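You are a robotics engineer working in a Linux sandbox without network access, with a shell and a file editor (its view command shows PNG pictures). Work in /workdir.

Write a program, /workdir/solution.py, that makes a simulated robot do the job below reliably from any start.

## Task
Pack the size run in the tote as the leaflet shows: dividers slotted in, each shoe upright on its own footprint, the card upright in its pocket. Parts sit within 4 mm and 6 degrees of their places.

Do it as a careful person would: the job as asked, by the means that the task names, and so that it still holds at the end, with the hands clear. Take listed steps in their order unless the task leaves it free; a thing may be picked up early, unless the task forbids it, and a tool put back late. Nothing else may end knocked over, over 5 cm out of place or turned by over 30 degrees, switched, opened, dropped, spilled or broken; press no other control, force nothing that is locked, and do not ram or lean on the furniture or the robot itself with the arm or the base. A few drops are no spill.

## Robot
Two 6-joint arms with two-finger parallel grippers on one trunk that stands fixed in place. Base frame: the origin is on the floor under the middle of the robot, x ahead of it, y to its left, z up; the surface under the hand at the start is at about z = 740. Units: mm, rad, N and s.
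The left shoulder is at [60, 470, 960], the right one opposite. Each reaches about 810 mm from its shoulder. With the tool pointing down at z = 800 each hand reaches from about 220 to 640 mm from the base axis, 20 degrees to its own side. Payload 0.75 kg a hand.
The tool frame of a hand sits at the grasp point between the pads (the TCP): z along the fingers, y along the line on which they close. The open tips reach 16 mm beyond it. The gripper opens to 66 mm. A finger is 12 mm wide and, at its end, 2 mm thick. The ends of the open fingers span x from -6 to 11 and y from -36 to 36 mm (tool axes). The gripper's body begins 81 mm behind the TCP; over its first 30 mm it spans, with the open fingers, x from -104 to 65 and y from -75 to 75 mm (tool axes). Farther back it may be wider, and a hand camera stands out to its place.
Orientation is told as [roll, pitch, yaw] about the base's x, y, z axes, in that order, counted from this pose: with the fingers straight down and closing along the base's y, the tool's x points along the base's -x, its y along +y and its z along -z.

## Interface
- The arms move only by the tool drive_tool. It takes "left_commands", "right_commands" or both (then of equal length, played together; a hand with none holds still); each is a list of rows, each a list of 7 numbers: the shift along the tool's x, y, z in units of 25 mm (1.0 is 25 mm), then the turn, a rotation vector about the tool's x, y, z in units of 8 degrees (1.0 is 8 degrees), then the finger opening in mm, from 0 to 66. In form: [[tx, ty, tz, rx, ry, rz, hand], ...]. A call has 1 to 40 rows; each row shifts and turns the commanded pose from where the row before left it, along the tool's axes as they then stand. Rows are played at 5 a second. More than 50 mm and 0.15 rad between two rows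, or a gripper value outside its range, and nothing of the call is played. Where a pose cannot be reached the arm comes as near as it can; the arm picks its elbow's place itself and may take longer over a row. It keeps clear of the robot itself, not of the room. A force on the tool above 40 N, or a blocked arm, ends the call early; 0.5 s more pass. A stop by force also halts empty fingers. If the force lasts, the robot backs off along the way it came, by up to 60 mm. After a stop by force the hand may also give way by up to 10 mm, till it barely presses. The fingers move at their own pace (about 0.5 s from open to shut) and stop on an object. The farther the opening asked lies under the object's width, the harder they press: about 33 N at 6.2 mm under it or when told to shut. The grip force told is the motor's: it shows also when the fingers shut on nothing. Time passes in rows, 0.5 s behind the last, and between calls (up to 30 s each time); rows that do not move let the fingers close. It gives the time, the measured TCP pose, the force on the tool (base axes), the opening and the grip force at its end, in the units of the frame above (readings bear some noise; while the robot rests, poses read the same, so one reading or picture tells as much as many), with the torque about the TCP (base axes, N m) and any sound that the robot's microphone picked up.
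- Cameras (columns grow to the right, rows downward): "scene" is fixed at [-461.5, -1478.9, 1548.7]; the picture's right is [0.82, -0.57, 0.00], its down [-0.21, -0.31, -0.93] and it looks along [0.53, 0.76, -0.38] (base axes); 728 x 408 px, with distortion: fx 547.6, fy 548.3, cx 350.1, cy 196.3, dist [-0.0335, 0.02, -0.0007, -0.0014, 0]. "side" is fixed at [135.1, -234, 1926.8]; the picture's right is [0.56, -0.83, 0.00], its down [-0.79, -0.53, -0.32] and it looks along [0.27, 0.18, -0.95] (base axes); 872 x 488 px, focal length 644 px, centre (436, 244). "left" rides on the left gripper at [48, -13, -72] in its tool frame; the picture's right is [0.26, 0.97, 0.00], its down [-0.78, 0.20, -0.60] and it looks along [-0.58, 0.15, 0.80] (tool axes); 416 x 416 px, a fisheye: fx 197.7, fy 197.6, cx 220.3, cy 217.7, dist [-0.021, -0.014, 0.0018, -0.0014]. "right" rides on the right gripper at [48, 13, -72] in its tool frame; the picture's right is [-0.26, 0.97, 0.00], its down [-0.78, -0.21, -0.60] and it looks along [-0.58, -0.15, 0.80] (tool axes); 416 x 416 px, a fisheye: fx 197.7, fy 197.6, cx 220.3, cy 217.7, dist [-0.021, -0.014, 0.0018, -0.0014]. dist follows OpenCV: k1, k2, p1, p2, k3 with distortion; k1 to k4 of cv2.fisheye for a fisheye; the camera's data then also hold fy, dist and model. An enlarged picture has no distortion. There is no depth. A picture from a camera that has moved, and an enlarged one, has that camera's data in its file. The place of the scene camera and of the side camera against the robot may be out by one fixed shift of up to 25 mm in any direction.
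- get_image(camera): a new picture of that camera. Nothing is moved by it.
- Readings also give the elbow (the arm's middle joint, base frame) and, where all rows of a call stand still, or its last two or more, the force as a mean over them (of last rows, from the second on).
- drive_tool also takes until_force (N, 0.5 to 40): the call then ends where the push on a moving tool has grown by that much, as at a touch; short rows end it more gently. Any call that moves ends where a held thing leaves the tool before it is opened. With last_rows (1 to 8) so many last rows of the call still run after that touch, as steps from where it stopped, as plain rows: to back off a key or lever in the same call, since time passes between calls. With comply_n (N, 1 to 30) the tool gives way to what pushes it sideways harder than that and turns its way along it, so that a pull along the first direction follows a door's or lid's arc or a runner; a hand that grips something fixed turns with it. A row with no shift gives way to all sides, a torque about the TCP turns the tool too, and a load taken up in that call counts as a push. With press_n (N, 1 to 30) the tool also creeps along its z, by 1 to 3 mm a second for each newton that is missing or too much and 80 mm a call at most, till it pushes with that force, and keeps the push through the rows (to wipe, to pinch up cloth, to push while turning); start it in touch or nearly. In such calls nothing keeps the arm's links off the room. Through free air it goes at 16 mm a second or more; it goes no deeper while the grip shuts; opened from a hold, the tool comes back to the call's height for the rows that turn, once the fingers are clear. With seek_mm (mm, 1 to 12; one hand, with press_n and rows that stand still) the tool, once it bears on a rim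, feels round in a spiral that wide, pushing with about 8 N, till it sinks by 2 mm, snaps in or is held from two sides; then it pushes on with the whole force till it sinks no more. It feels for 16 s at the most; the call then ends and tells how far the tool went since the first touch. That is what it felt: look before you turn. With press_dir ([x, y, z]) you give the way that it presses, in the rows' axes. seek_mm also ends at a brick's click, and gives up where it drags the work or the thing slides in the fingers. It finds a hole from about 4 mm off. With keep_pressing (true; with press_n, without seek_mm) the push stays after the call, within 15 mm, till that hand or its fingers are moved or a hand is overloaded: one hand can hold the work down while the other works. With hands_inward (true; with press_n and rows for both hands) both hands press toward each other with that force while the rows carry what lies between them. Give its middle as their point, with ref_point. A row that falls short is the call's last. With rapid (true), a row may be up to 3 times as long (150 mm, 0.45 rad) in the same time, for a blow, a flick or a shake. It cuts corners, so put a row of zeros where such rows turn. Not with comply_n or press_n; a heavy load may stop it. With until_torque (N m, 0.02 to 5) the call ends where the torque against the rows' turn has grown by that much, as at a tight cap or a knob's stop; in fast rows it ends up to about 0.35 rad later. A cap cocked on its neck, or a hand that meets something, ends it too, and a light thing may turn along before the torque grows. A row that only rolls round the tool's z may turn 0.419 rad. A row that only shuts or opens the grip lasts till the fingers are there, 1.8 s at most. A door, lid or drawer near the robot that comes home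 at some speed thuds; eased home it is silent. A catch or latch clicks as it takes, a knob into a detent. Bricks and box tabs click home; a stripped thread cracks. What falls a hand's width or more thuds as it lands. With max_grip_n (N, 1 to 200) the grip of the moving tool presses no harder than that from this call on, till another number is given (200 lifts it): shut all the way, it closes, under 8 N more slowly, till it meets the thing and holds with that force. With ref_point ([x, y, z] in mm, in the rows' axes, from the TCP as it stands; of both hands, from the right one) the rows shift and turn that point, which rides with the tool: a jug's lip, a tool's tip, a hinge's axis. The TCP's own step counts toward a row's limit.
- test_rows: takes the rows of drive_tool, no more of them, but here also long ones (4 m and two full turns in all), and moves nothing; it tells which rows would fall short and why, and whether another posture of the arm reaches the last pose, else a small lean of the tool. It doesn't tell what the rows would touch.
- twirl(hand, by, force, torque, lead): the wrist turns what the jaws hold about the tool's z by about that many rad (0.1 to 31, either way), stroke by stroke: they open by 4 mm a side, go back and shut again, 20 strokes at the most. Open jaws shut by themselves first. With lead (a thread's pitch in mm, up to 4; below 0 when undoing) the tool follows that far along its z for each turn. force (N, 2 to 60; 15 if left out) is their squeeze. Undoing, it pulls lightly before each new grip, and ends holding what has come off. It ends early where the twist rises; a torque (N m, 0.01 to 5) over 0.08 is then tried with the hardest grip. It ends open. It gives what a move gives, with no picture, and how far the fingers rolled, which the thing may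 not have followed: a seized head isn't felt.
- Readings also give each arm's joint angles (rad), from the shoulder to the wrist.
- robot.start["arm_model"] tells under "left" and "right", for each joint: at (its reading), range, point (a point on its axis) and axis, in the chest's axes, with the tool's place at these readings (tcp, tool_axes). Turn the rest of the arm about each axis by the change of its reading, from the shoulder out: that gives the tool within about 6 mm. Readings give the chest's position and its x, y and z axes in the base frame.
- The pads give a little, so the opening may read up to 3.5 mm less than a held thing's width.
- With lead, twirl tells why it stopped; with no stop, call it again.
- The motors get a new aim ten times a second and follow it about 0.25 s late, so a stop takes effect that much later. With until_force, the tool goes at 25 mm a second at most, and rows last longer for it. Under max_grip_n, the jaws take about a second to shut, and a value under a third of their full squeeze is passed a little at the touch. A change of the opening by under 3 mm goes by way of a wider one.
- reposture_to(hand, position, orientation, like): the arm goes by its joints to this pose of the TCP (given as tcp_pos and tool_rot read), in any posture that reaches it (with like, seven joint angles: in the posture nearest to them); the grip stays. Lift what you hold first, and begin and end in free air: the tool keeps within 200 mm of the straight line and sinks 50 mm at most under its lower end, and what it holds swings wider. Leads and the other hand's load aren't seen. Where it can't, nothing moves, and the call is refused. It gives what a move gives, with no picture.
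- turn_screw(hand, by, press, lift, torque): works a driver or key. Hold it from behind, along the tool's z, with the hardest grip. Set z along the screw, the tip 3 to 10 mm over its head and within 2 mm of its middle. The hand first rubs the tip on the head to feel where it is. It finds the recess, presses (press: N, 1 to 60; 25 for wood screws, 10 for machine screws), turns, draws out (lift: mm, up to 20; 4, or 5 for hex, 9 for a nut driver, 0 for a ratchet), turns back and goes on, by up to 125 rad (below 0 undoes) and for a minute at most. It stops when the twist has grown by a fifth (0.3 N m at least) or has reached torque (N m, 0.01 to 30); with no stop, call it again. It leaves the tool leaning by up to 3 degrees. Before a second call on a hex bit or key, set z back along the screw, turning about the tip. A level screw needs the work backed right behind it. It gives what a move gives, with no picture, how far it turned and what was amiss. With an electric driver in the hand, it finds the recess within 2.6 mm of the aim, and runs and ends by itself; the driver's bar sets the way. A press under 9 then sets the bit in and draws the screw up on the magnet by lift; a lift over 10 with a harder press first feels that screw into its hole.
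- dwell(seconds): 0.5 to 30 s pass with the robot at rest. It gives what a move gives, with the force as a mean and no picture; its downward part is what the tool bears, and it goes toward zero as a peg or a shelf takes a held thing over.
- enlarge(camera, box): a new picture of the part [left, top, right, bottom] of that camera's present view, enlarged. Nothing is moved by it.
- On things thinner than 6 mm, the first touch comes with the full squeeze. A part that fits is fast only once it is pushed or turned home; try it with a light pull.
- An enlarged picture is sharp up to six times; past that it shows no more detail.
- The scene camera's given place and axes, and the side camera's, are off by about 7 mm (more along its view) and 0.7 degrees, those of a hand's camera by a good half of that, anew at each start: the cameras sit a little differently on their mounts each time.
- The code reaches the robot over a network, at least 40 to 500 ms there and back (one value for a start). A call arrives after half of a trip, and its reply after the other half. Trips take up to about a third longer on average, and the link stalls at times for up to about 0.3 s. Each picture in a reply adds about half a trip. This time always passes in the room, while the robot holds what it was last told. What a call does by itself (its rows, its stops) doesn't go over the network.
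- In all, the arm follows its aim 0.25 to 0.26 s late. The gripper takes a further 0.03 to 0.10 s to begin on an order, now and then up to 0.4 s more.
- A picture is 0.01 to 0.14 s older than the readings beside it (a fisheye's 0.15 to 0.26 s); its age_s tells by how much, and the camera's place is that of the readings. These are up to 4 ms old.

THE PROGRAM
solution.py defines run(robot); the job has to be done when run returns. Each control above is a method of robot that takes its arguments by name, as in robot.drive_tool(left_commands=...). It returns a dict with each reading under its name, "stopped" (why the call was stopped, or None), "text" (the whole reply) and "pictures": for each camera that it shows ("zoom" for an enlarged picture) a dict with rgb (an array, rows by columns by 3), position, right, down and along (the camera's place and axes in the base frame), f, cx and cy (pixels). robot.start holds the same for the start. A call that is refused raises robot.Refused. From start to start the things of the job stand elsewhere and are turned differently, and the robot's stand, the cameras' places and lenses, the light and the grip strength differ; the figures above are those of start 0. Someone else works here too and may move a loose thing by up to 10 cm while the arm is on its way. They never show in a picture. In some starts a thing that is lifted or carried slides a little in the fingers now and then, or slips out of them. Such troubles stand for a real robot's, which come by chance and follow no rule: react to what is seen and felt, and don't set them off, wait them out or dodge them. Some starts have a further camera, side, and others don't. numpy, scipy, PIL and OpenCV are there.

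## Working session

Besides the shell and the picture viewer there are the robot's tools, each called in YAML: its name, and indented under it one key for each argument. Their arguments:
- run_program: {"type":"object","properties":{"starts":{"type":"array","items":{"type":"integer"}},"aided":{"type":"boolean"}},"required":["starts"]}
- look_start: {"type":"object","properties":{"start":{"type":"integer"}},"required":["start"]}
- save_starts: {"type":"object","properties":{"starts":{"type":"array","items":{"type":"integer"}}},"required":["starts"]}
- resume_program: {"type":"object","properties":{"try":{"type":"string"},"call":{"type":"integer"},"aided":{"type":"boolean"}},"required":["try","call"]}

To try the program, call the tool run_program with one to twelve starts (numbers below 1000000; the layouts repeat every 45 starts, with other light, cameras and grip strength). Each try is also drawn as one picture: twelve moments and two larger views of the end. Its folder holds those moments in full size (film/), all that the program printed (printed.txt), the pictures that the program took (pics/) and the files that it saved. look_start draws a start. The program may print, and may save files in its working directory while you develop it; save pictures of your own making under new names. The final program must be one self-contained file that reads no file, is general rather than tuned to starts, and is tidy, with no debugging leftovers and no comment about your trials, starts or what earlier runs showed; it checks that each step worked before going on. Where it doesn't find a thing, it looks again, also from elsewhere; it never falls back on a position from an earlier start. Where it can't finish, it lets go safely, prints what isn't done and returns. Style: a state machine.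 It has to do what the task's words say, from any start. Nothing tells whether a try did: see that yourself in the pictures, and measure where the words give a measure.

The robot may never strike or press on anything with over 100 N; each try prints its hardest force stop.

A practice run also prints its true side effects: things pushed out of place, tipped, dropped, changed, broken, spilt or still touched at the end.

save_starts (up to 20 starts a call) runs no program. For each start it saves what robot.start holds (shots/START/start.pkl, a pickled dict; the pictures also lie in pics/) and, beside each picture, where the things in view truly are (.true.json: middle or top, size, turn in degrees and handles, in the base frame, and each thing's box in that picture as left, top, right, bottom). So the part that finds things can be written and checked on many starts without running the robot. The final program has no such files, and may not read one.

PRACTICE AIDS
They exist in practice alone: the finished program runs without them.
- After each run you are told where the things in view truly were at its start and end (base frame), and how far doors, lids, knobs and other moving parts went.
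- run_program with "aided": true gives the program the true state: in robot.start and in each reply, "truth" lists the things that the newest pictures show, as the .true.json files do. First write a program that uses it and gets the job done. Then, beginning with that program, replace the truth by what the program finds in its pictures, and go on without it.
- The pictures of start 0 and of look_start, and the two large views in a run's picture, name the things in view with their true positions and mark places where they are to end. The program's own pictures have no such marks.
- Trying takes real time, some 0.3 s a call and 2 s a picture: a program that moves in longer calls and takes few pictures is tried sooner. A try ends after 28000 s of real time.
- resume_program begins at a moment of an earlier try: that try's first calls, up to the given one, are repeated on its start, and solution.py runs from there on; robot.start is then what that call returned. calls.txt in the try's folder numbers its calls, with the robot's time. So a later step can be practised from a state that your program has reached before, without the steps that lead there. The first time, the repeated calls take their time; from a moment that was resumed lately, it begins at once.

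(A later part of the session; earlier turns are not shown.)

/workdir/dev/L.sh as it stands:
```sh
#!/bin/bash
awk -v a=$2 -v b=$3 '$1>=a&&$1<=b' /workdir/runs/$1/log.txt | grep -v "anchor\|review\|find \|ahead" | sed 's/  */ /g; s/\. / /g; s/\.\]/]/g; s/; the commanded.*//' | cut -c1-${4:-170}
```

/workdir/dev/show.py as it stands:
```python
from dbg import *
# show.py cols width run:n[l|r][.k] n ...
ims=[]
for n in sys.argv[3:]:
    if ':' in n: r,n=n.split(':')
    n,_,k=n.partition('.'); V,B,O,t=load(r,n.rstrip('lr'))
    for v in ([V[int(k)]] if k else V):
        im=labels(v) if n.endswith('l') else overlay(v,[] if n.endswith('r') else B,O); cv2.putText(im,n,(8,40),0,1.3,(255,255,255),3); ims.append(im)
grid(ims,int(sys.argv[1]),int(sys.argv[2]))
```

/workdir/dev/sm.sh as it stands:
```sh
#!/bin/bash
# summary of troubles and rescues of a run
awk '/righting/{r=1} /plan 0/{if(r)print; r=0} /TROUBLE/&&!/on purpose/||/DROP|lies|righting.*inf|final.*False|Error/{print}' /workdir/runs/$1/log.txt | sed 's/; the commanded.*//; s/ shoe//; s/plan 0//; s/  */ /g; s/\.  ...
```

run_program:
  starts: [54,55,57,60,16,17,18,19]
  aided: true

```text
start 54: the program ran to its end; ended at 2683 s after 1760 calls; force stops 0; side effects: none; picture: runs/027_start54/film.png
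truly, at the start (base frame, mm): brown divider middle [499.0, 107.0, 776.0], turned -2.0 degrees; brown divider middle [500.0, 143.0, 776.0], turned -2.0 degrees; brown divider middle [501.0, 179.0, 776.0], turned -2.0 degrees; white divider middle [502.0, 215.0, 776.0], turned -2.0 degrees; pink shoe middle [329.0, -449.0, 771.0], turned -57.0 degrees; pink shoe middle [509.0, -637.0, 771.0], turned -67.0 degrees; yellow shoe middle [371.0, 353.0, 773.0], turned 174.0 degrees; yellow shoe middle [532.0, -509.0, 773.0], turned -87.0 degrees; green shoe middle [383.0, -328.0, 775.0], turned -87.0 degrees; green shoe middle [577.0, -374.0, 775.0], turned -5.0 degrees; red shoe middle [347.0, -615.0, 778.0], turned 29.0 degrees; red shoe middle [587.0, 372.0, 777.0], turned -96.0 degrees; size run card middle [290.0, 228.0, 776.0], turned -98.0 degrees; grooved tote middle [441.0, -100.0, 776.0], turned -90.0 degrees; shoe strap middle [391.0, -327.0, 793.0], turned to -0.0 degrees (shut 0.0, open 110.0); shoe strap middle [371.0, 346.0, 790.0], turned to -0.0 degrees (shut 0.0, open 110.0)
truly, at the end (base frame, mm): brown divider middle [444.0, -180.0, 774.0], turned 180.0 degrees; brown divider middle [444.0, -99.0, 774.0], turned 180.0 degrees; brown divider middle [444.0, -19.0, 774.0], turned 0.0 degrees; white divider middle [444.0, -100.0, 774.0], turned -90.0 degrees; pink shoe middle [359.0, 20.0, 775.0], turned -90.0 degrees; pink shoe middle [357.0, -59.0, 775.0], turned -90.0 degrees; yellow shoe middle [358.0, -139.0, 777.0], turned -90.0 degrees; yellow shoe middle [357.0, -221.0, 777.0], turned -90.0 degrees; green shoe middle [513.0, 26.0, 805.0], turned -87.0 degrees; green shoe middle [579.0, -370.0, 775.0], turned -3.0 degrees; red shoe middle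 [347.0, -615.0, 778.0], turned 29.0 degrees; red shoe middle [444.0, -435.0, 777.0], turned -30.0 degrees; size run card middle [278.0, 200.0, 776.0], turned -99.0 degrees; shoe strap middle [342.0, -608.0, 796.0], turned to -0.0 degrees (shut 0.0, open 110.0); shoe strap middle [448.0, -428.0, 796.0], turned to -0.0 degrees (shut 0.0, open 110.0); card stand middle [281.0, 208.0, 751.0], turned -99.0 degrees
truly, parts that move: shoe strap turns from 0 (shut) to 110 (open) degrees: -0 at the start, -0 to -0 on the way, -0 at the end; shoe strap turns from 0 (shut) to 110 (open) degrees: -0 at the start, -0 to -0 on the way, -0 at the end; shoe strap turns from 0 (shut) to 110 (open) degrees: -0 at the start, -0 to -0 on the way, -0 at the end; shoe strap turns from 0 (shut) to 110 (open) degrees: -0 at the start, -0 to -0 on the way, -0 at the end; shoe strap turns from 0 (shut) to 110 (open) degrees: -0 at the start, -0 to 0.3 on the way, -0 at the end; shoe strap turns from 0 (shut) to 110 (open) degrees: -0 at the start, -0 to -0 on the way, -0 at the end; shoe strap turns from 0 (shut) to 110 (open) degrees: -0 at the start, -0 to -0 on the way, -0 at the end; shoe strap turns from 0 (shut) to 110 (open) degrees: -0 at the start, -0 to -0 on the way, -0 at the end
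Not packed: left green shoe, right green shoe, left red shoe, right red shoe, card

start 55: the program ran to its end; ended at 2363 s after 1598 calls; force stops 0; side effects: none; picture: runs/027_start55/film.png
truly, at the start (base frame, mm): brown divider middle [493.0, 73.0, 776.0], turned -1.0 degrees; brown divider middle [494.0, 109.0, 776.0], turned -1.0 degrees; brown divider middle [494.0, 145.0, 776.0], turned -1.0 degrees; white divider middle [494.0, 181.0, 776.0], turned -1.0 degrees; pink shoe middle [352.0, -494.0, 771.0], turned -104.0 degrees; pink shoe middle [530.0, -393.0, 771.0], turned 85.0 degrees; yellow shoe middle [367.0, 364.0, 773.0], turned 129.0 degrees; yellow shoe middle [535.0, -639.0, 773.0], turned -163.0 degrees; green shoe middle [325.0, -369.0, 775.0], turned -93.0 degrees; green shoe middle [522.0, -483.0, 775.0], turned 83.0 degrees; red shoe middle [385.0, -642.0, 778.0], turned -148.0 degrees; red shoe middle [554.0, 306.0, 777.0], turned 129.0 degrees; size run card middle [265.0, 77.0, 776.0], turned -108.0 degrees; divider stand middle [494.0, 127.0, 752.0], turned -91.0 degrees; shoe strap middle [361.0, 359.0, 790.0], turned to -0.0 degrees (shut 0.0, open 110.0); card stand middle [264.0, 77.0, 751.0], turned -108.0 degrees
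truly, at the end (base frame, mm): brown divider middle [446.0, -230.0, 774.0], turned 0.0 degrees; brown divider middle [444.0, -149.0, 774.0], turned 180.0 degrees; brown divider middle [444.0, -68.0, 774.0], turned 0.0 degrees; white divider middle [445.0, -149.0, 774.0], turned -90.0 degrees; pink shoe middle [357.0, -29.0, 775.0], turned -90.0 degrees; pink shoe middle [358.0, -109.0, 775.0], turned -90.0 degrees; yellow shoe middle [358.0, -189.0, 777.0], turned -90.0 degrees; yellow shoe middle [358.0, -270.0, 777.0], turned -90.0 degrees; green shoe middle [531.0, -28.0, 779.0], turned -90.0 degrees; green shoe middle [530.0, -109.0, 779.0], turned -90.0 degrees; red shoe middle [530.0, -189.0, 781.0], turned -90.0 degrees; red shoe middle [530.0, -269.0, 781.0], turned -90.0 degrees; size run card middle [266.0, -149.0, 800.0], turned 90.0 degrees; shoe strap middle [366.0, -270.0, 794.0], turned to -0.0 degrees (shut 0.0, open 110.0); shoe strap middle [539.0, -269.0, 800.0], turned to -0.0 degrees (shut 0.0, open 110.0); shoe strap middle [366.0, -189.0, 794.0], turned to -0.0 degrees (shut 0.0, open 110.0)
truly, parts that move: shoe strap turns from 0 (shut) to 110 (open) degrees: -0 at the start, -0 to -0 on the way, -0 at the end; shoe strap turns from 0 (shut) to 110 (open) degrees: -0 at the start, -0 to -0 on the way, -0 at the end; shoe strap turns from 0 (shut) to 110 (open) degrees: -0 at the start, -0 to -0 on the way, -0 at the end; shoe strap turns from 0 (shut) to 110 (open) degrees: -0 at the start, -0 to -0 on the way, -0 at the end; shoe strap turns from 0 (shut) to 110 (open) degrees: -0 at the start, -0 to -0 on the way, -0 at the end; shoe strap turns from 0 (shut) to 110 (open) degrees: -0 at the start, -0 to -0 on the way, -0 at the end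; shoe strap turns from 0 (shut) to 110 (open) degrees: -0 at the start, -0 to -0 on the way, -0 at the end; shoe strap turns from 0 (shut) to 110 (open) degrees: -0 at the start, -0 to -0 on the way, -0 at the end
The tote is packed.

start 57: the program ran to its end; ended at 2581 s after 1868 calls; force stops 2, the hardest at 40 N; side effects: none; picture: runs/027_start57/film.png
truly, at the start (base frame, mm): brown divider middle [558.0, 217.0, 776.0], turned 1.0 degrees; brown divider middle [557.0, 253.0, 776.0], turned 1.0 degrees; brown divider middle [557.0, 289.0, 776.0], turned 1.0 degrees; white divider middle [556.0, 325.0, 776.0], turned 1.0 degrees; pink shoe middle [412.0, -329.0, 771.0], turned -77.0 degrees; pink shoe middle [609.0, -233.0, 771.0], turned -86.0 degrees; yellow shoe middle [363.0, 433.0, 773.0], turned 161.0 degrees; yellow shoe middle [559.0, -486.0, 773.0], turned 120.0 degrees; green shoe middle [415.0, -231.0, 775.0], turned -88.0 degrees; green shoe middle [593.0, -318.0, 775.0], turned 88.0 degrees; red shoe middle [391.0, -500.0, 778.0], turned 34.0 degrees; red shoe middle [536.0, 488.0, 777.0], turned -63.0 degrees; size run card middle [320.0, 231.0, 776.0], turned -73.0 degrees; shoe strap middle [386.0, -493.0, 796.0], turned to -0.0 degrees (shut 0.0, open 110.0); shoe strap middle [552.0, -490.0, 790.0], turned to -0.0 degrees (shut 0.0, open 110.0); shoe strap middle [360.0, 425.0, 790.0], turned to -0.0 degrees (shut 0.0, open 110.0)
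truly, at the end (base frame, mm): brown divider middle [479.0, -66.0, 774.0], turned 179.0 degrees; brown divider middle [481.0, 14.0, 774.0], turned -1.0 degrees; brown divider middle [483.0, 95.0, 774.0], turned -1.0 degrees; white divider middle [481.0, 15.0, 774.0], turned -91.0 degrees; pink shoe middle [398.0, 138.0, 775.0], turned -92.0 degrees; pink shoe middle [396.0, 58.0, 775.0], turned -90.0 degrees; yellow shoe middle [393.0, -25.0, 777.0], turned -91.0 degrees; yellow shoe middle [390.0, -106.0, 777.0], turned -91.0 degrees; green shoe middle [570.0, 135.0, 779.0], turned -92.0 degrees; green shoe middle [569.0, 51.0, 779.0], turned -92.0 degrees; red shoe middle [566.0, -109.0, 773.0], turned 13.0 degrees; red shoe middle [615.0, -575.0, 777.0], turned -60.0 degrees; size run card middle [320.0, 231.0, 776.0], turned -73.0 degrees; divider stand middle [557.0, 271.0, 752.0], turned -89.0 degrees; card stand middle [319.0, 231.0, 751.0], turned -73.0 degrees; shoe strap middle [622.0, -571.0, 796.0], turned to -0.0 degrees (shut 0.0, open 110.0)
truly, parts that move: shoe strap turns from 0 (shut) to 110 (open) degrees: -0 at the start, -0 to -0 on the way, -0 at the end; shoe strap turns from 0 (shut) to 110 (open) degrees: -0 at the start, -0 to -0 on the way, -0 at the end; shoe strap turns from 0 (shut) to 110 (open) degrees: -0 at the start, -0 to -0 on the way, -0 at the end; shoe strap turns from 0 (shut) to 110 (open) degrees: -0 at the start, -0 to -0 on the way, -0 at the end; shoe strap turns from 0 (shut) to 110 (open) degrees: -0 at the start, -0 to -0 on the way, -0 at the end; shoe strap turns from 0 (shut) to 110 (open) degrees: -0 at the start, -0 to -0 on the way, -0 at the end; shoe strap turns from 0 (shut) to 110 (open) degrees: -0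 at the start, -0 to -0 on the way, -0 at the end; shoe strap turns from 0 (shut) to 110 (open) degrees: -0 at the start, -0 to -0 on the way, -0 at the end
Not packed: left red shoe, right red shoe, card

start 60: the program ran to its end; ended at 2287 s after 1338 calls; force stops 0; side effects: none; picture: runs/027_start60/film.png
truly, at the start (base frame, mm): brown divider middle [568.0, 124.0, 776.0], turned -4.0 degrees; brown divider middle [570.0, 160.0, 776.0], turned -4.0 degrees; brown divider middle [573.0, 196.0, 776.0], turned -4.0 degrees; white divider middle [575.0, 232.0, 776.0], turned -4.0 degrees; pink shoe middle [386.0, -432.0, 771.0], turned -81.0 degrees; pink shoe middle [570.0, -365.0, 771.0], turned -93.0 degrees; yellow shoe middle [338.0, 310.0, 773.0], turned -163.0 degrees; yellow shoe middle [603.0, -569.0, 773.0], turned -117.0 degrees; green shoe middle [398.0, -338.0, 775.0], turned -84.0 degrees; green shoe middle [601.0, -449.0, 775.0], turned 84.0 degrees; red shoe middle [399.0, -583.0, 778.0], turned -1.0 degrees; red shoe middle [598.0, 378.0, 777.0], turned -149.0 degrees; size run card middle [327.0, 173.0, 776.0], turned -65.0 degrees; shoe strap middle [341.0, 303.0, 790.0], turned to -0.0 degrees (shut 0.0, open 110.0); card stand middle [326.0, 173.0, 751.0], turned -65.0 degrees; divider stand middle [572.0, 178.0, 752.0], turned -94.0 degrees
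truly, at the end (base frame, mm): brown divider middle [496.0, -182.0, 774.0], turned -180.0 degrees; brown divider middle [496.0, -101.0, 774.0], turned -180.0 degrees; brown divider middle [495.0, -19.0, 774.0], turned 0.0 degrees; white divider middle [495.0, -101.0, 774.0], turned -90.0 degrees; pink shoe middle [408.0, 20.0, 775.0], turned -89.0 degrees; pink shoe middle [409.0, -60.0, 775.0], turned -90.0 degrees; yellow shoe middle [409.0, -140.0, 777.0], turned -91.0 degrees; yellow shoe middle [410.0, -222.0, 777.0], turned -90.0 degrees; green shoe middle [582.0, 19.0, 779.0], turned -91.0 degrees; green shoe middle [580.0, -62.0, 779.0], turned -90.0 degrees; red shoe middle [581.0, -140.0, 781.0], turned -90.0 degrees; red shoe middle [581.0, -222.0, 781.0], turned -90.0 degrees; size run card middle [318.0, -102.0, 800.0], turned -90.0 degrees; shoe strap middle [418.0, -222.0, 794.0], turned to -0.0 degrees (shut 0.0, open 110.0); shoe strap middle [417.0, -140.0, 794.0], turned to -0.0 degrees (shut 0.0, open 110.0); shoe strap middle [589.0, -223.0, 800.0], turned to -0.0 degrees (shut 0.0, open 110.0)
truly, parts that move: shoe strap turns from 0 (shut) to 110 (open) degrees: -0 at the start, -0 to -0 on the way, -0 at the end; shoe strap turns from 0 (shut) to 110 (open) degrees: -0 at the start, -0 to -0 on the way, -0 at the end; shoe strap turns from 0 (shut) to 110 (open) degrees: -0 at the start, -0 to -0 on the way, -0 at the end; shoe strap turns from 0 (shut) to 110 (open) degrees: -0 at the start, -0 to -0 on the way, -0 at the end; shoe strap turns from 0 (shut) to 110 (open) degrees: -0 at the start, -0 to -0 on the way, -0 at the end; shoe strap turns from 0 (shut) to 110 (open) degrees: -0 at the start, -0 to -0 on the way, -0 at the end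; shoe strap turns from 0 (shut) to 110 (open) degrees: -0 at the start, -0 to -0 on the way, -0 at the end; shoe strap turns from 0 (shut) to 110 (open) degrees: -0 at the start, -0 to -0 on the way, -0 at the end
The tote is packed.

start 16: the program ran to its end; ended at 1410 s after 971 calls; force stops 0; side effects: none; picture: runs/027_start16/film.png
truly, at the start (base frame, mm): brown divider middle [611.0, 78.0, 776.0], turned 0.0 degrees; brown divider middle [611.0, 114.0, 776.0], turned 0.0 degrees; brown divider middle [611.0, 150.0, 776.0], turned 0.0 degrees; white divider middle [611.0, 186.0, 776.0], turned 0.0 degrees; pink shoe middle [371.0, -504.0, 771.0], turned -71.0 degrees; pink shoe middle [627.0, -383.0, 771.0], turned -82.0 degrees; yellow shoe middle [402.0, 374.0, 773.0], turned 65.0 degrees; yellow shoe middle [603.0, -675.0, 773.0], turned -93.0 degrees; green shoe middle [425.0, -362.0, 775.0], turned -89.0 degrees; green shoe middle [542.0, -536.0, 775.0], turned 95.0 degrees; red shoe middle [392.0, -653.0, 778.0], turned 109.0 degrees; red shoe middle [617.0, 312.0, 777.0], turned 130.0 degrees; size run card middle [360.0, 188.0, 776.0], turned -104.0 degrees; grooved tote middle [491.0, -150.0, 776.0], turned -90.0 degrees; shoe strap middle [433.0, -362.0, 793.0], turned to -0.0 degrees (shut 0.0, open 110.0); shoe strap middle [493.0, 920.0, 802.0], turned to -0.0 degrees (shut 0.0, open 110.0)
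truly, at the end (base frame, mm): brown divider middle [495.0, -232.0, 774.0], turned -180.0 degrees; brown divider middle [495.0, -151.0, 774.0], turned -180.0 degrees; brown divider middle [495.0, -70.0, 774.0], turned 0.0 degrees; white divider middle [495.0, -151.0, 774.0], turned -90.0 degrees; pink shoe middle [408.0, -32.0, 775.0], turned -91.0 degrees; pink shoe middle [408.0, -112.0, 775.0], turned -90.0 degrees; yellow shoe middle [408.0, -192.0, 777.0], turned -89.0 degrees; yellow shoe middle [408.0, -273.0, 777.0], turned -90.0 degrees; green shoe middle [580.0, -31.0, 779.0], turned -90.0 degrees; green shoe middle [579.0, -111.0, 779.0], turned -90.0 degrees; red shoe middle [580.0, -190.0, 781.0], turned -90.0 degrees; red shoe middle [582.0, -272.0, 781.0], turned -90.0 degrees; size run card middle [318.0, -152.0, 800.0], turned -90.0 degrees; shoe strap middle [415.0, -273.0, 794.0], turned to -0.0 degrees (shut 0.0, open 110.0); shoe strap middle [416.0, -192.0, 794.0], turned to -0.0 degrees (shut 0.0, open 110.0); shoe strap middle [590.0, -272.0, 800.0], turned to -0.0 degrees (shut 0.0, open 110.0)
truly, parts that move: shoe strap turns from 0 (shut) to 110 (open) degrees: -0 at the start, -0 to -0 on the way, -0 at the end; shoe strap turns from 0 (shut) to 110 (open) degrees: -0 at the start, -0 to -0 on the way, -0 at the end; shoe strap turns from 0 (shut) to 110 (open) degrees: -0 at the start, -0 to -0 on the way, -0 at the end; shoe strap turns from 0 (shut) to 110 (open) degrees: -0 at the start, -0 to -0 on the way, -0 at the end; shoe strap turns from 0 (shut) to 110 (open) degrees: -0 at the start, -0 to -0 on the way, -0 at the end; shoe strap turns from 0 (shut) to 110 (open) degrees: -0 at the start, -0 to -0 on the way, -0 at the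 end; shoe strap turns from 0 (shut) to 110 (open) degrees: -0 at the start, -0 to -0 on the way, -0 at the end; shoe strap turns from 0 (shut) to 110 (open) degrees: -0 at the start, -0 to -0 on the way, -0 at the end
The tote is packed.

start 17: the program ran to its end; ended at 1636 s after 999 calls; force stops 0; side effects: none; picture: runs/027_start17/film.png
truly, at the start (base frame, mm): brown divider middle [550.0, 105.0, 776.0], turned 0.0 degrees; brown divider middle [551.0, 141.0, 776.0], turned 0.0 degrees; brown divider middle [551.0, 177.0, 776.0], turned 0.0 degrees; white divider middle [551.0, 213.0, 776.0], turned 0.0 degrees; pink shoe middle [404.0, -429.0, 771.0], turned -97.0 degrees; pink shoe middle [602.0, -365.0, 771.0], turned -85.0 degrees; yellow shoe middle [375.0, 347.0, 773.0], turned -99.0 degrees; yellow shoe middle [626.0, -596.0, 773.0], turned -22.0 degrees; green shoe middle [401.0, -332.0, 775.0], turned -93.0 degrees; green shoe middle [610.0, -460.0, 775.0], turned 90.0 degrees; red shoe middle [413.0, -575.0, 778.0], turned -60.0 degrees; red shoe middle [578.0, 389.0, 777.0], turned 114.0 degrees; size run card middle [341.0, 174.0, 776.0], turned -99.0 degrees; shoe strap middle [383.0, 346.0, 790.0], turned to -0.0 degrees (shut 0.0, open 110.0); card stand middle [339.0, 175.0, 751.0], turned -99.0 degrees; grooved tote middle [491.0, -100.0, 776.0], turned -90.0 degrees
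truly, at the end (base frame, mm): brown divider middle [495.0, -182.0, 774.0], turned 180.0 degrees; brown divider middle [495.0, -102.0, 774.0], turned 180.0 degrees; brown divider middle [495.0, -21.0, 774.0], turned 0.0 degrees; white divider middle [496.0, -101.0, 774.0], turned -90.0 degrees; pink shoe middle [409.0, 20.0, 775.0], turned -90.0 degrees; pink shoe middle [409.0, -61.0, 775.0], turned -90.0 degrees; yellow shoe middle [407.0, -141.0, 777.0], turned -90.0 degrees; yellow shoe middle [409.0, -220.0, 777.0], turned -90.0 degrees; green shoe middle [581.0, 20.0, 779.0], turned -91.0 degrees; green shoe middle [582.0, -61.0, 779.0], turned -90.0 degrees; red shoe middle [580.0, -141.0, 781.0], turned -90.0 degrees; red shoe middle [580.0, -221.0, 781.0], turned -90.0 degrees; size run card middle [319.0, -102.0, 800.0], turned -90.0 degrees; shoe strap middle [417.0, -220.0, 794.0], turned to -0.0 degrees (shut 0.0, open 110.0); shoe strap middle [415.0, -141.0, 794.0], turned to -0.0 degrees (shut 0.0, open 110.0); shoe strap middle [589.0, -222.0, 800.0], turned to -0.0 degrees (shut 0.0, open 110.0)
truly, parts that move: shoe strap turns from 0 (shut) to 110 (open) degrees: -0 at the start, -0 to -0 on the way, -0 at the end; shoe strap turns from 0 (shut) to 110 (open) degrees: -0 at the start, -0 to -0 on the way, -0 at the end; shoe strap turns from 0 (shut) to 110 (open) degrees: -0 at the start, -0 to -0 on the way, -0 at the end; shoe strap turns from 0 (shut) to 110 (open) degrees: -0 at the start, -0 to -0 on the way, -0 at the end; shoe strap turns from 0 (shut) to 110 (open) degrees: -0 at the start, -0 to -0 on the way, -0 at the end; shoe strap turns from 0 (shut) to 110 (open) degrees: -0 at the start, -0 to -0 on the way, -0 at the end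; shoe strap turns from 0 (shut) to 110 (open) degrees: -0 at the start, -0 to -0 on the way, -0 at the end; shoe strap turns from 0 (shut) to 110 (open) degrees: -0 at the start, -0 to -0 on the way, -0 at the end
The tote is packed.

start 18: the program ran to its end; ended at 1432 s after 940 calls; force stops 0; side effects: none; picture: runs/027_start18/film.png
truly, at the start (base frame, mm): brown divider middle [522.0, 76.0, 776.0], turned -3.0 degrees; brown divider middle [523.0, 112.0, 776.0], turned -3.0 degrees; brown divider middle [525.0, 148.0, 776.0], turned -3.0 degrees; white divider middle [527.0, 184.0, 776.0], turned -3.0 degrees; pink shoe middle [365.0, -488.0, 771.0], turned -95.0 degrees; pink shoe middle [566.0, -372.0, 771.0], turned 102.0 degrees; yellow shoe middle [304.0, 356.0, 773.0], turned -128.0 degrees; yellow shoe middle [558.0, -632.0, 773.0], turned 32.0 degrees; green shoe middle [319.0, -373.0, 775.0], turned -92.0 degrees; green shoe middle [564.0, -487.0, 775.0], turned 90.0 degrees; red shoe middle [354.0, -647.0, 778.0], turned -178.0 degrees; red shoe middle [490.0, 331.0, 777.0], turned 24.0 degrees; size run card middle [296.0, 185.0, 776.0], turned -83.0 degrees; card stand middle [295.0, 185.0, 751.0], turned -83.0 degrees; grooved tote middle [441.0, -150.0, 776.0], turned -90.0 degrees; shoe strap middle [310.0, 351.0, 790.0], turned to -0.0 degrees (shut 0.0, open 110.0)
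truly, at the end (base frame, mm): brown divider middle [444.0, -231.0, 774.0], turned 180.0 degrees; brown divider middle [443.0, -149.0, 774.0], turned 180.0 degrees; brown divider middle [444.0, -68.0, 774.0], turned 0.0 degrees; white divider middle [444.0, -150.0, 774.0], turned -90.0 degrees; pink shoe middle [358.0, -29.0, 775.0], turned -90.0 degrees; pink shoe middle [357.0, -109.0, 775.0], turned -90.0 degrees; yellow shoe middle [358.0, -190.0, 777.0], turned -90.0 degrees; yellow shoe middle [356.0, -272.0, 777.0], turned -90.0 degrees; green shoe middle [531.0, -30.0, 779.0], turned -91.0 degrees; green shoe middle [530.0, -110.0, 779.0], turned -90.0 degrees; red shoe middle [529.0, -190.0, 781.0], turned -91.0 degrees; red shoe middle [530.0, -272.0, 781.0], turned -90.0 degrees; size run card middle [267.0, -150.0, 800.0], turned 90.0 degrees; shoe strap middle [364.0, -272.0, 794.0], turned to -0.0 degrees (shut 0.0, open 110.0); shoe strap middle [538.0, -272.0, 800.0], turned to -0.0 degrees (shut 0.0, open 110.0); shoe strap middle [365.0, -189.0, 794.0], turned to -0.0 degrees (shut 0.0, open 110.0)
truly, parts that move: shoe strap turns from 0 (shut) to 110 (open) degrees: -0 at the start, -0 to -0 on the way, -0 at the end; shoe strap turns from 0 (shut) to 110 (open) degrees: -0 at the start, -0 to -0 on the way, -0 at the end; shoe strap turns from 0 (shut) to 110 (open) degrees: -0 at the start, -0 to -0 on the way, -0 at the end; shoe strap turns from 0 (shut) to 110 (open) degrees: -0 at the start, -0 to -0 on the way, -0 at the end; shoe strap turns from 0 (shut) to 110 (open) degrees: -0 at the start, -0 to -0 on the way, -0 at the end; shoe strap turns from 0 (shut) to 110 (open) degrees: -0 at the start, -0 to -0 on the way, -0 at the end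; shoe strap turns from 0 (shut) to 110 (open) degrees: -0 at the start, -0 to -0 on the way, -0 at the end; shoe strap turns from 0 (shut) to 110 (open) degrees: -0 at the start, -0 to -0 on the way, -0 at the end
The tote is packed.

start 19: the program ran to its end; ended at 1600 s after 1011 calls; force stops 0; side effects: none; picture: runs/027_start19/film.png
truly, at the start (base frame, mm): brown divider middle [556.0, 131.0, 776.0], turned -2.0 degrees; brown divider middle [557.0, 167.0, 776.0], turned -2.0 degrees; brown divider middle [558.0, 203.0, 776.0], turned -2.0 degrees; white divider middle [559.0, 239.0, 776.0], turned -2.0 degrees; pink shoe middle [396.0, -460.0, 771.0], turned -102.0 degrees; pink shoe middle [585.0, -328.0, 771.0], turned -103.0 degrees; yellow shoe middle [390.0, 381.0, 773.0], turned 35.0 degrees; yellow shoe middle [630.0, -581.0, 773.0], turned -11.0 degrees; green shoe middle [379.0, -328.0, 775.0], turned -96.0 degrees; green shoe middle [567.0, -428.0, 775.0], turned 94.0 degrees; red shoe middle [439.0, -597.0, 778.0], turned -100.0 degrees; red shoe middle [586.0, 367.0, 777.0], turned 5.0 degrees; size run card middle [337.0, 230.0, 776.0], turned -67.0 degrees; grooved tote middle [491.0, -100.0, 776.0], turned -90.0 degrees; shoe strap middle [386.0, 387.0, 790.0], turned to -0.0 degrees (shut 0.0, open 110.0); card stand middle [336.0, 229.0, 751.0], turned -67.0 degrees
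truly, at the end (base frame, mm): brown divider middle [494.0, -180.0, 774.0], turned 180.0 degrees; brown divider middle [495.0, -99.0, 774.0], turned 180.0 degrees; brown divider middle [495.0, -18.0, 774.0], turned 0.0 degrees; white divider middle [495.0, -99.0, 774.0], turned -90.0 degrees; pink shoe middle [409.0, 23.0, 775.0], turned -91.0 degrees; pink shoe middle [409.0, -58.0, 775.0], turned -90.0 degrees; yellow shoe middle [408.0, -138.0, 777.0], turned -91.0 degrees; yellow shoe middle [408.0, -219.0, 777.0], turned -90.0 degrees; green shoe middle [580.0, 23.0, 779.0], turned -90.0 degrees; green shoe middle [580.0, -58.0, 779.0], turned -90.0 degrees; red shoe middle [580.0, -139.0, 781.0], turned -90.0 degrees; red shoe middle [578.0, -219.0, 781.0], turned -90.0 degrees; size run card middle [317.0, -98.0, 800.0], turned 90.0 degrees; shoe strap middle [415.0, -219.0, 794.0], turned to -0.0 degrees (shut 0.0, open 110.0); card stand middle [334.0, 229.0, 751.0], turned -67.0 degrees; shoe strap middle [415.0, -138.0, 794.0], turned to -0.0 degrees (shut 0.0, open 110.0)
truly, parts that move: shoe strap turns from 0 (shut) to 110 (open) degrees: -0 at the start, -0 to -0 on the way, -0 at the end; shoe strap turns from 0 (shut) to 110 (open) degrees: -0 at the start, -0 to -0 on the way, -0 at the end; shoe strap turns from 0 (shut) to 110 (open) degrees: -0 at the start, -0 to -0 on the way, -0 at the end; shoe strap turns from 0 (shut) to 110 (open) degrees: -0 at the start, -0 to -0 on the way, -0 at the end; shoe strap turns from 0 (shut) to 110 (open) degrees: -0 at the start, -0 to -0 on the way, -0 at the end; shoe strap turns from 0 (shut) to 110 (open) degrees: -0 at the start, -0 to -0 on the way, -0 at the end; shoe strap turns from 0 (shut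) to 110 (open) degrees: -0 at the start, -0 to -0 on the way, -0 at the end; shoe strap turns from 0 (shut) to 110 (open) degrees: -0 at the start, -0 to -0 on the way, -0 at the end
The tote is packed.
```

```bash
cd /workdir/dev && for r in 16 17 18 19 54 57; do echo "== $r"; ./sm.sh 027_start$r; done; for r in 55 60; do echo "== $r"; ./sm.sh 027_start$r | grep TROUBLE; done; grep -h "final.*divider" ../runs/027*/log.txt | awk '{printf "%s ",$NF}'
```

```text
== 16
== 17
871 1436s TROUBLE the left red is not where it was 
== 18
180 340s TROUBLE the right divider has not gone into its slots 
465 745s TROUBLE the right arm was stopped: stopped in row 8 (right hand): the held thing left the tool
== 19
== 54
371 540s TROUBLE the cross divider has not gone into its slots 
439 625s DROP right red [ 59 292 159] 0.3 
457 648s lies right red 0.72 True est [109.6 417.9 28.5] 3.4 91.5 true [109.5 420 29 ] -90.0 90 
457 648s right red [left at [48 -9 22] pitch 38 roll 70 flip 0 w 38/59 -> [ 90 495 8] [-150 -0 -15] ] 
512 748s lies right red 0.7 True est [119.8 450.2 27.9] -146.4 91.2 true [121.5 450 29 ] 120.0 90 
512 748s right red [left at [48 -9 22] pitch 38 roll 70 flip 0 w 38/59 -> [ 90 495 8] [-150 -0 -15] ] 
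568 855s lies right red 0.86 True est [120.8 448.9 28 ] -146.8 91.3 true [121.5 448 29 ] 120.0 90 
568 855s right red [left at [27 -7 27] pitch -10 roll 77 flip 1 w 50/66 -> [ 90 495 8] [-90 0 -15] ] 
621 954s lies right red 0.77 True est [143.7 501 31.7] -85.4 91.2 true [145.5 501 29 ] 182.0 90 
621 954s right red [left at [48 -9 22] pitch -10 roll 90 flip 1 w 38/59 -> [ 90 495 16] [-90 0 -29] ] 
762 1193s DROP left pink [-25 -9 175] 0.2 
779 1221s lies left pink 0.93 True est [ -32.8 -127.1 67.5] -15.3 64.5 true [ -33.5 -128 67 ] -3.0 64 
779 1221s left pink [right at [50 0 13] pitch -30 roll 0 flip 1 w 45/66 -> [-181 -335 0] [-90 0 0] ] 
877 1379s DROP right pink [ 96 -357 145] 0.0 
895 1406s lies right pink 0.8 True est [ 107.9 -474 25.7] 20.2 90.2 true [ 109.5 -475 25 ] 110.0 90 
895 1406s right pink [right at [40 7 18] pitch 18 roll -60 flip 0 w 32/40 -> [-181 -335 7] [-90 0 15] ] 
919 1443s TROUBLE the right hand meets something on its way down 
926 1450s right pink [right at [40 7 18] pitch 18 roll -60 flip 1 w 32/40 -> [-181 -335 7] [-90 0 15] ] 
954 1483s TROUBLE the right hand meets something on its way down 
961 1492s right pink [right at [-36 14 25] pitch 0 roll -77 flip 1 w 46/66 -> [ 88 -535 7] [150 0 15] ] 
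1066 1642s DROP left yellow [-123 302 154] 0.0 
1084 1664s lies left yellow 0.77 True est [-86.2 400.8 25.7] -14.9 89.3 true [-87.5 401 27 ] 265.0 89 
1084 1664s left yellow [left at [43 -8 20] pitch -10 roll 64 flip 1 w 34/55 -> [ 90 415 7] [180 0 -15] ] 
1104 1699s TROUBLE the left arm was stopped: stopped in row 5 (left hand): the held thing left the tool
1122 1726s lies left yellow 0.77 True est [-101.5 391.8 25.3] -2.3 88.9 true [-102.5 392 27 ] -82.0 89 
1122 1726s left yellow [left at [43 -8 20] pitch -10 roll 64 flip 1 w 34/55 -> [ 90 415 7] [180 0 -15] ] 
1139 1760s TROUBLE the left arm was stopped: stopped in row 5 (left hand): the held thing left the tool
1157 1788s lies left yellow 0.82 True est [-101.1 375.1 27.4] 7.0 107.1 true [-101.5 375 28 ] 164.0 106 
1157 1788s left yellow [left at [43 -8 20] pitch 55 roll 58 flip 1 w 34/55 -> [ 90 415 7] [180 0 -15] ] 
1313 2021s DROP right yellow [ 41 -300 147] 0.0 
1385 2108s TROUBLE the right arm was stopped: stopped in row 8 (right hand): the held thing left the tool
1413 2152s DROP left green [ 70 5 199] 0.1 
1440 2189s TROUBLE the right arm was stopped: stopped in row 1 (right hand): the held thing left the tool
1564 2457s TROUBLE there is no way to move the left green 
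== 57
396 539s DROP left green [-82 -3 164] 0.0 
414 567s lies left green 0.9 True est [-47.9 -85.4 99.5] -0.1 0.6 true [-46.5 -85 99 ] 0.0 1 
414 567s left green [right at [-19 0 43] pitch 0 roll 0 flip 1 w 45/66 -> [ 121 -575 -0] [30 0 0] ] 
533 765s TROUBLE the right green is not where it was 
555 804s DROP right green [ -25 -113 156] 0.1 
574 837s lies right green 0.94 True est [ 7.2 -125.8 104.3] 57.1 5.2 true [ 7.5 -125 104 ] 58.0 6 
574 837s right green [right at [-19 0 43] pitch 0 roll 0 flip 1 w 45/66 -> [ 90 -355 -0] [-150 0 0] ] 
722 1060s DROP right red [-104 41 163] 0.1 
740 1086s lies right red 0.9 True est [-43.8 117.7 75.2] 4.8 43.3 true [-43.5 117 75 ] 3.0 44 
740 1086s right red [left at [-20 0 46] pitch -15 roll 0 flip 1 w 48/56 -> [-119 575 -0] [180 0 0] ] 
883 1302s DROP left pink [-40 -77 166] 0.1 
901 1337s lies left pink 0.92 True est [ -13.3 -149.7 101.1] 5.2 16.5 true [ -14.5 -149 101 ] 5.0 17 
901 1337s left pink [right at [-17 0 38] pitch 15 roll 0 flip 0 w 40/61 -> [ -91 -255 0] [0 0 0] ] 
1041 1520s DROP right pink [ 2 -52 149] 0.0 
1059 1551s lies right pink 0.82 True est [ 63.7 -123 47.6] 7.4 59.2 true [ 61.5 -126 48 ] -8.0 58 
1059 1551s right pink [right at [-23 17 41] pitch 15 roll -26 flip 0 w 6/27 -> [ -0 -255 0] [0 0 0] ] 
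1161 1692s DROP left yellow [-16 293 159] 0.1 
1274 1834s DROP right yellow [ -17 -207 152] 0.0 
1433 2019s TROUBLE the right arm was stopped: stopped in row 9 (right hand): the held thing left the tool
1458 2056s DROP left red [ 57 -45 195] 0.2 
1475 2081s lies left red 0.86 True est [ 81.2 -121.8 51.4] -2.2 74.5 true [ 81.5 -125 51 ] -28.0 73 
1475 2081s left red [right at [-28 20 49] pitch 0 roll -26 flip 0 w 7/15 -> [ 2 -255 -0] [0 0 0] ] 
1491 2118s TROUBLE the fingers have missed the left red 
1499 2126s left red [right at [-43 17 30] pitch 0 roll -64 flip 1 w 55/63 -> [ 2 -255 8] [-180 0 15] ] 
1535 2169s TROUBLE the right hand meets something on its way down 
1542 2177s left red [right at [42 19 22] pitch 36 roll -51 flip 0 w 37/45 -> [ -2 -255 8] [179 0 15] ] 
1557 2198s TROUBLE the fingers have missed the left red 
1565 2207s left red [right at [42 19 22] pitch 36 roll -51 flip 0 w 37/45 -> [ -2 -255 8] [179 0 15] ] 
1595 2238s TROUBLE the right hand meets something on its way down 
1602 2246s left red [right at [42 19 22] pitch 45 roll -39 flip 0 w 37/45 -> [ -2 -255 8] [179 0 15] ] 
1608 2258s left red [right at [42 19 22] pitch 18 roll -60 flip 0 w 37/45 -> [ 88 -256 8] [179 0 15] ] 
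1627 2280s TROUBLE the fingers have missed the left red 
1669 2348s left red [right at [42 19 22] pitch 80 roll -60 flip 1 w 37/45 -> [ 89 -256 29] [179 22 15] ] 
1693 2380s TROUBLE the right hand meets something on its way down 
1700 2393s left red [right at [42 19 22] pitch 18 roll -60 flip 0 w 37/45 -> [ 89 -256 8] [179 0 15] ] 
1723 2419s TROUBLE the fingers have missed the left red 
1756 2454s left red [right at [-28 20 49] pitch 0 roll -39 flip 0 w 7/15 -> [ -93 -254 -0] [179 0 0] ] 
1789 2495s TROUBLE the right arm was stopped: stopped in row 1 (right hand): the held thing left the tool
1796 2503s left red [right at [27 7 27] pitch 80 roll -60 flip 0 w 50/66 -> [ -3 -255 29] [179 22 15] ] 
1839 2551s TROUBLE the right arm was stopped: stopped in row 11 (right hand): the force on the tool passed its limit at 40 N (the readings a
1840 2553s TROUBLE the right arm was stopped: stopped in row 8 (right hand): the force on the tool passed its limit at 40 N (the readings ar
== 55
364 501s TROUBLE the cross divider has not gone into its slots 
865 1287s TROUBLE the right arm was stopped: stopped in row 9 (right hand): the held thing left the tool
== 60
586 1037s TROUBLE the right arm was stopped: stopped in row 9 (right hand): the held thing left the tool
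0.73 0.79 0.81 0.8 0.7 0.74 0.71 0.87 0.76 0.81 0.84 0.88 0.91 0.82 0.92 0.91 0.82 0.77 0.79 0.83 0.88 0.79 0.88 0.84 
```

```bash
cd /workdir/dev && ./L.sh 027_start54 1413 1475 175 | grep -v "settle\|== tell\|tote " | head -60; grep -n "find 2" ../runs/027_start54/log.txt | awk -F: '{print $2}' | awk '$1>1413' | head -4 | cut -c1-250
```

```text
1413 2152s DROP left green shoe [ 70 5 199] 0.1 
1413 2152s TROUBLE dropped on purpose 
1413 2152s == recover left green shoe 
1415 2155s == survey None 
1421 2163s survey [v199]
1421 2163s == plan None 
1421 2163s plan 0 left green shoe [right at [-19 0 53] pitch 30 roll 8 flip 0 w 45/53 -> [ 85 121 4] [-0 0 0] ] 
1421 2163s == pick left green shoe 
1424 2171s refit left green shoe 0.86 117 [-0.29 0.5 2.9 -0.09 0.13 -0.74] est [ 79.1 -32.1 38.9] -2.3 0.2 true [ 79.5 -32 39 ] -2.0 0 [v201]
1427 2174s refit left green shoe 0.94 153 [-0.42 -0.61 0.27 -0 0.12 0.29] est [ 78.8 -32.7 39.2] -2.0 0.2 true [ 79.5 -32 39 ] -2.0 0 [v202]
1429 2177s lower 35 stray 0.7 lag 0.7 [1.4 1.6 3 ] 52.9 
1430 2178s lower 27 stray 1.2 lag 0.7 [1.2 0.9 3 ] 52.9 
1431 2178s lower 18 stray 0.8 lag 0.1 [1 1.2 2.5] 52.9 
1432 2179s lower 9 stray 0.6 lag 0.8 [0.2 1.1 2.1] 52.9 
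1433 2180s lower 5 stray 1.0 lag -1.0 [2.1 1.3 2.7] 52.9 
1434 2181s lower 0 stray 0.5 lag 1.5 [-3.1 -1.8 6.8] 52.5 
1435 2182s lower 0 stray 0.6 lag 1.4 [-2.9 -2.7 6.5] 52.5 
1436 2182s lower 0 stray 0.6 lag 0.4 [-4.1 -3.4 7.6] 52.4 
1437 2184s gap 44.7 45.3 49.3 
1438 2186s == carry left green shoe 
1440 2189s ! stopped in row 1 (right hand): the held thing left the tool
1440 2189s TROUBLE the right arm was stopped: stopped in row 1 (right hand): the held thing left the tool
1440 2189s == recover left green shoe 
1442 2192s == survey None 
1449 2203s survey [v203]
1458 2223s fallen [-48 712 65] [330, 326, 315, 307, 307, 296, 295, 292, 281, 266] [(0.03, 0.02), (0.07, 0.06), (0.03, 0.03), (0.11, 0.08)] 44 [-83.24 793.52 100.49] [ 28.21 -5
1467 2250s fallen [-48 656 65] [99, 98, 88, 88, 73, 68, 48, 38, 35, 16] [(0.05, 0.04), (0.04, 0.03), (0.04, 0.03), (0.03, 0.03)] 19 [-30.71 769.55 158.27] [-48.12 33.3 45.26] 
1421 2163s find 2 [104. -32.  30.] [(0.96, 0.83), (0.91, 0.79), (0.32, 0.22), (0.48, 0.34), (0.27, 0.22), (0.16, 0.11), (0.19, 0.15), (0.19, 0.14)] 74 [ 79.51 -32.52   0.6 ] -1.6 [v200]
1449 2203s find 2 [-48. 720.  30.] [(0.0, 0.0), (0.02, 0.02), (0.24, 0.18), (0.09, 0.07)] 14 [-10.42 713.71  -0.19] 169.2 [v204]
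1449 2203s find 2 [272. 720.  30.] [(0.43, 0.4), (0.25, 0.25), (0.05, 0.05), (0.35, 0.29), (0.19, 0.16), (0.4, 0.31), (0.17, 0.14), (0.19, 0.11)] 16 [373.94 712.07   1.3 ] -178.1 [v205]
1449 2203s find 2 [328.  72.  30.] [(0.02, 0.02), (0.03, 0.03), (0.28, 0.19), (0.11, 0.08), (0.12, 0.09), (0.14, 0.11), (0.13, 0.12), (0.11, 0.1)] 20 [282.27 100.42  -0.08] -85.7 [v206]
```

```bash
cd /workdir/dev && ./L.sh 027_start18 168 180 200 | grep -v "tote "; echo;  ./L.sh 027_start54 360 371 200 | grep -v "tote "; echo; ./L.sh 027_start55 354 364 200 | grep -v "tote "
```

```text
168 331s lower 4 stray 3.5 lag -0.3 [ 2.6 -0.8 4.1] 2.0 
169 332s settle 2.4 2.5 [4.9 0.4 4.2] 
170 332s settle 0.4 2.9 [ 1.4 -1.3 -0.5] 
171 333s lower 0 stray 3.1 lag 2.0 [-0.9 -4.5 3.5] 2.0 
172 334s settle 2.2 2.3 [-1 -3.1 1.1] 
173 335s settle 0.5 0.7 [ 0.9 -1.7 0.8] 
174 336s lower 0 stray 0.7 lag 1.4 [-0.2 -3.1 3.3] 2.0 
175 337s lower 0 stray 1.6 lag 1.5 [-1.4 -2.3 2.6] 2.0 
176 338s lower 0 stray 1.8 lag 1.6 [ 0.4 -0.2 2.9] 2.0 
177 339s lower 0 stray 0.6 lag 1.1 [-0.3 -2 1.7] 2.0 
180 340s load right divider 0.88 113 [ 0.2 0.4 -0.2 0.48 -4.66 -0.62] [0.66 0.27 0.4 0.29 0.14 0.08] est [ -0.7 -81.3 84.5] 179.4 5.3 true [ -0.5 -79 85 ] 179.0 5 [v45]
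180 340s TROUBLE the right divider has not gone into its slots 
180 340s == recover right divider 

360 533s settle 3.0 13.7 [ 5.6 -4.4 -3.3] 
361 534s settle 2.6 11.7 [10.6 -7.1 -2.2] 
362 534s settle 3.0 10.9 [10.3 -8.4 -2.5] 
363 535s settle 2.3 9.5 [11 -8.2 -3.9] 
364 536s settle 3.0 10.5 [ 1.1 1.5 -3.5] 
365 537s lower 5 stray 3.9 lag 5.0 [-2.2 7.2 5.5] 1.7 
366 538s settle 3.0 10.3 [ 5.9 -3.4 -2.5] 
367 538s settle 1.6 10.0 [ 9.4 -5.3 -2.2] 
368 539s lower 5 stray 4.1 lag 5.0 [-0.7 6.2 10.4] 1.8 
371 540s load cross divider 0.93 148 [-0.08 0.38 -2.51 -0.99 4.95 -0.51] [0.35 0.08 0.24 0.12 0.13 0.05] est [ 3.3 2.6 91.3] -90.3 3.9 true [ 3.5 2 91 ] -90.0 4 [v70]
371 540s TROUBLE the cross divider has not gone into its slots 
371 540s == recover cross divider 

354 492s load cross divider 0.94 137 [ 0.07 0.26 -1.83 -0.37 0.15 -0.15] [0.25 0.22 0.29 0.24 0.13 0.11] est [ -0 2.3 110.8] -90.1 2.3 true [ -0.5 2 111 ] -90.0 3 [v68]
355 495s lower 4 stray 0.6 lag -0.9 [ 1.3 -1.4 2.8] 1.5 
356 495s lower 0 stray 0.9 lag -1.1 [0.6 0.5 1.9] 1.5 
358 497s level [-6.6 6.6 0 ] est [-0 0.6 89.3] -90.1 1.7 true [ 0.5 0 92 ] -90.0 2 
359 498s lower 0 stray 1.7 lag 2.0 [-6.9 9.4 3.2] 1.5 
360 499s lower 0 stray 1.7 lag 2.0 [-3.3 5.8 4 ] 1.5 
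361 500s lower 0 stray 1.6 lag -1.7 [ 12.4 -13.1 -3.8] 1.5 
364 501s load cross divider 0.94 133 [ 1.05 -2.09 2.77 0.85 -5.99 -0.34] [0.26 0.21 0.3 0.19 0.14 0.1 ] est [-0.6 -2.3 90.1] -90.1 5.3 true [ 0.5 -2 90 ] -90.0 5 [v69]
364 501s TROUBLE the cross divider has not gone into its slots 
364 501s == recover cross divider 
```

```bash
cd /workdir/dev && awk '$1>=1449' ../runs/027_start54/log.txt | grep "find\|fallen\|survey \[\|TROUBLE\|lies" | sed 's/\[(.*)\]//; s/\] \[[0-9, -]*\]/]/; s/  */ /g' | head -30 | cut -c1-130; python3 show.py 2 1000 027_start54:203 027_start54:199 | tail -1
```

```text
1449 2203s survey [v203]
1449 2203s find 2 [-48. 720. 30.] 14 [-10.42 713.71 -0.19] 169.2 [v204]
1449 2203s find 2 [272. 720. 30.] 16 [373.94 712.07 1.3 ] -178.1 [v205]
1449 2203s find 2 [328. 72. 30.] 20 [282.27 100.42 -0.08] -85.7 [v206]
1449 2203s find 2 [ 328. -144. 30.] 7 [ 354.29 -115.41 0.17] 9.8 [v207]
1458 2223s fallen [-48. 712. 65.] 44 [-83.24 793.52 100.49] [ 28.21 -50.54 -46.59] [v208]
1467 2250s fallen [-48. 656. 65.] 19 [-30.71 769.55 158.27] [-48.12 33.3 45.26] [v209]
1491 2288s survey [v210]
1491 2288s find 2 [144. 728. 30.] 14 [177.62 715.12 -0.17] 171.9 [v211]
1491 2288s find 2 [ 64. 728. 30.] 18 [ 56.82 725.52 -0.38] 17.2 [v212]
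1491 2288s find 2 [-104. 728. 30.] 18 [-156.88 750.57 0.01] 173.2 [v213]
1491 2288s find 2 [-176. 728. 30.] 13 [-200.47 744.76 -0.15] 6.6 [v214]
1500 2304s fallen [-128. 712. 65.] 86 [-137.66 797.97 79.72] [ 21.46 -43.04 -29.55] [v215]
1509 2340s fallen [328. 728. 65.] 25 [265.43 800.11 135.63] [ 17.66 -49.32 -23.78] [v216]
1546 2411s survey [v217]
1546 2411s find 2 [136. 728. 30.] 16 [161.16 745.56 -0.06] 173.3 [v218]
1546 2411s find 2 [ 64. 728. 30.] 11 [ 95.68 745.78 -0.21] 174.7 [v219]
1546 2411s find 2 [-168. 728. 30.] 10 [-213.3 793.75 -0.03] -77.0 [v220]
1546 2411s find 2 [ 144. -312. 30.] 45 [ 132.99 -270.62 -0.86] 86.5 [v221]
1555 2431s fallen [-120. 712. 65.] 54 [-77.34 795.27 116.55] [146.91 -13.18 11.95] [v222]
1564 2457s fallen [ 0. 712. 65.] 31 [-70.4 799. 110.8] [ 12.3 -26.62 -15.26] [v223]
1564 2457s TROUBLE there is no way to move the left green shoe 
1588 2500s survey [v224]
1588 2500s TROUBLE there is no way to move the left green shoe 
1612 2525s survey [v225]
1612 2525s TROUBLE there is no way to move the left green shoe 
1636 2550s survey [v226]
1636 2550s TROUBLE there is no way to move the left green shoe 
1660 2576s survey [v227]
1660 2576s TROUBLE there is no way to move the left green shoe 
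```

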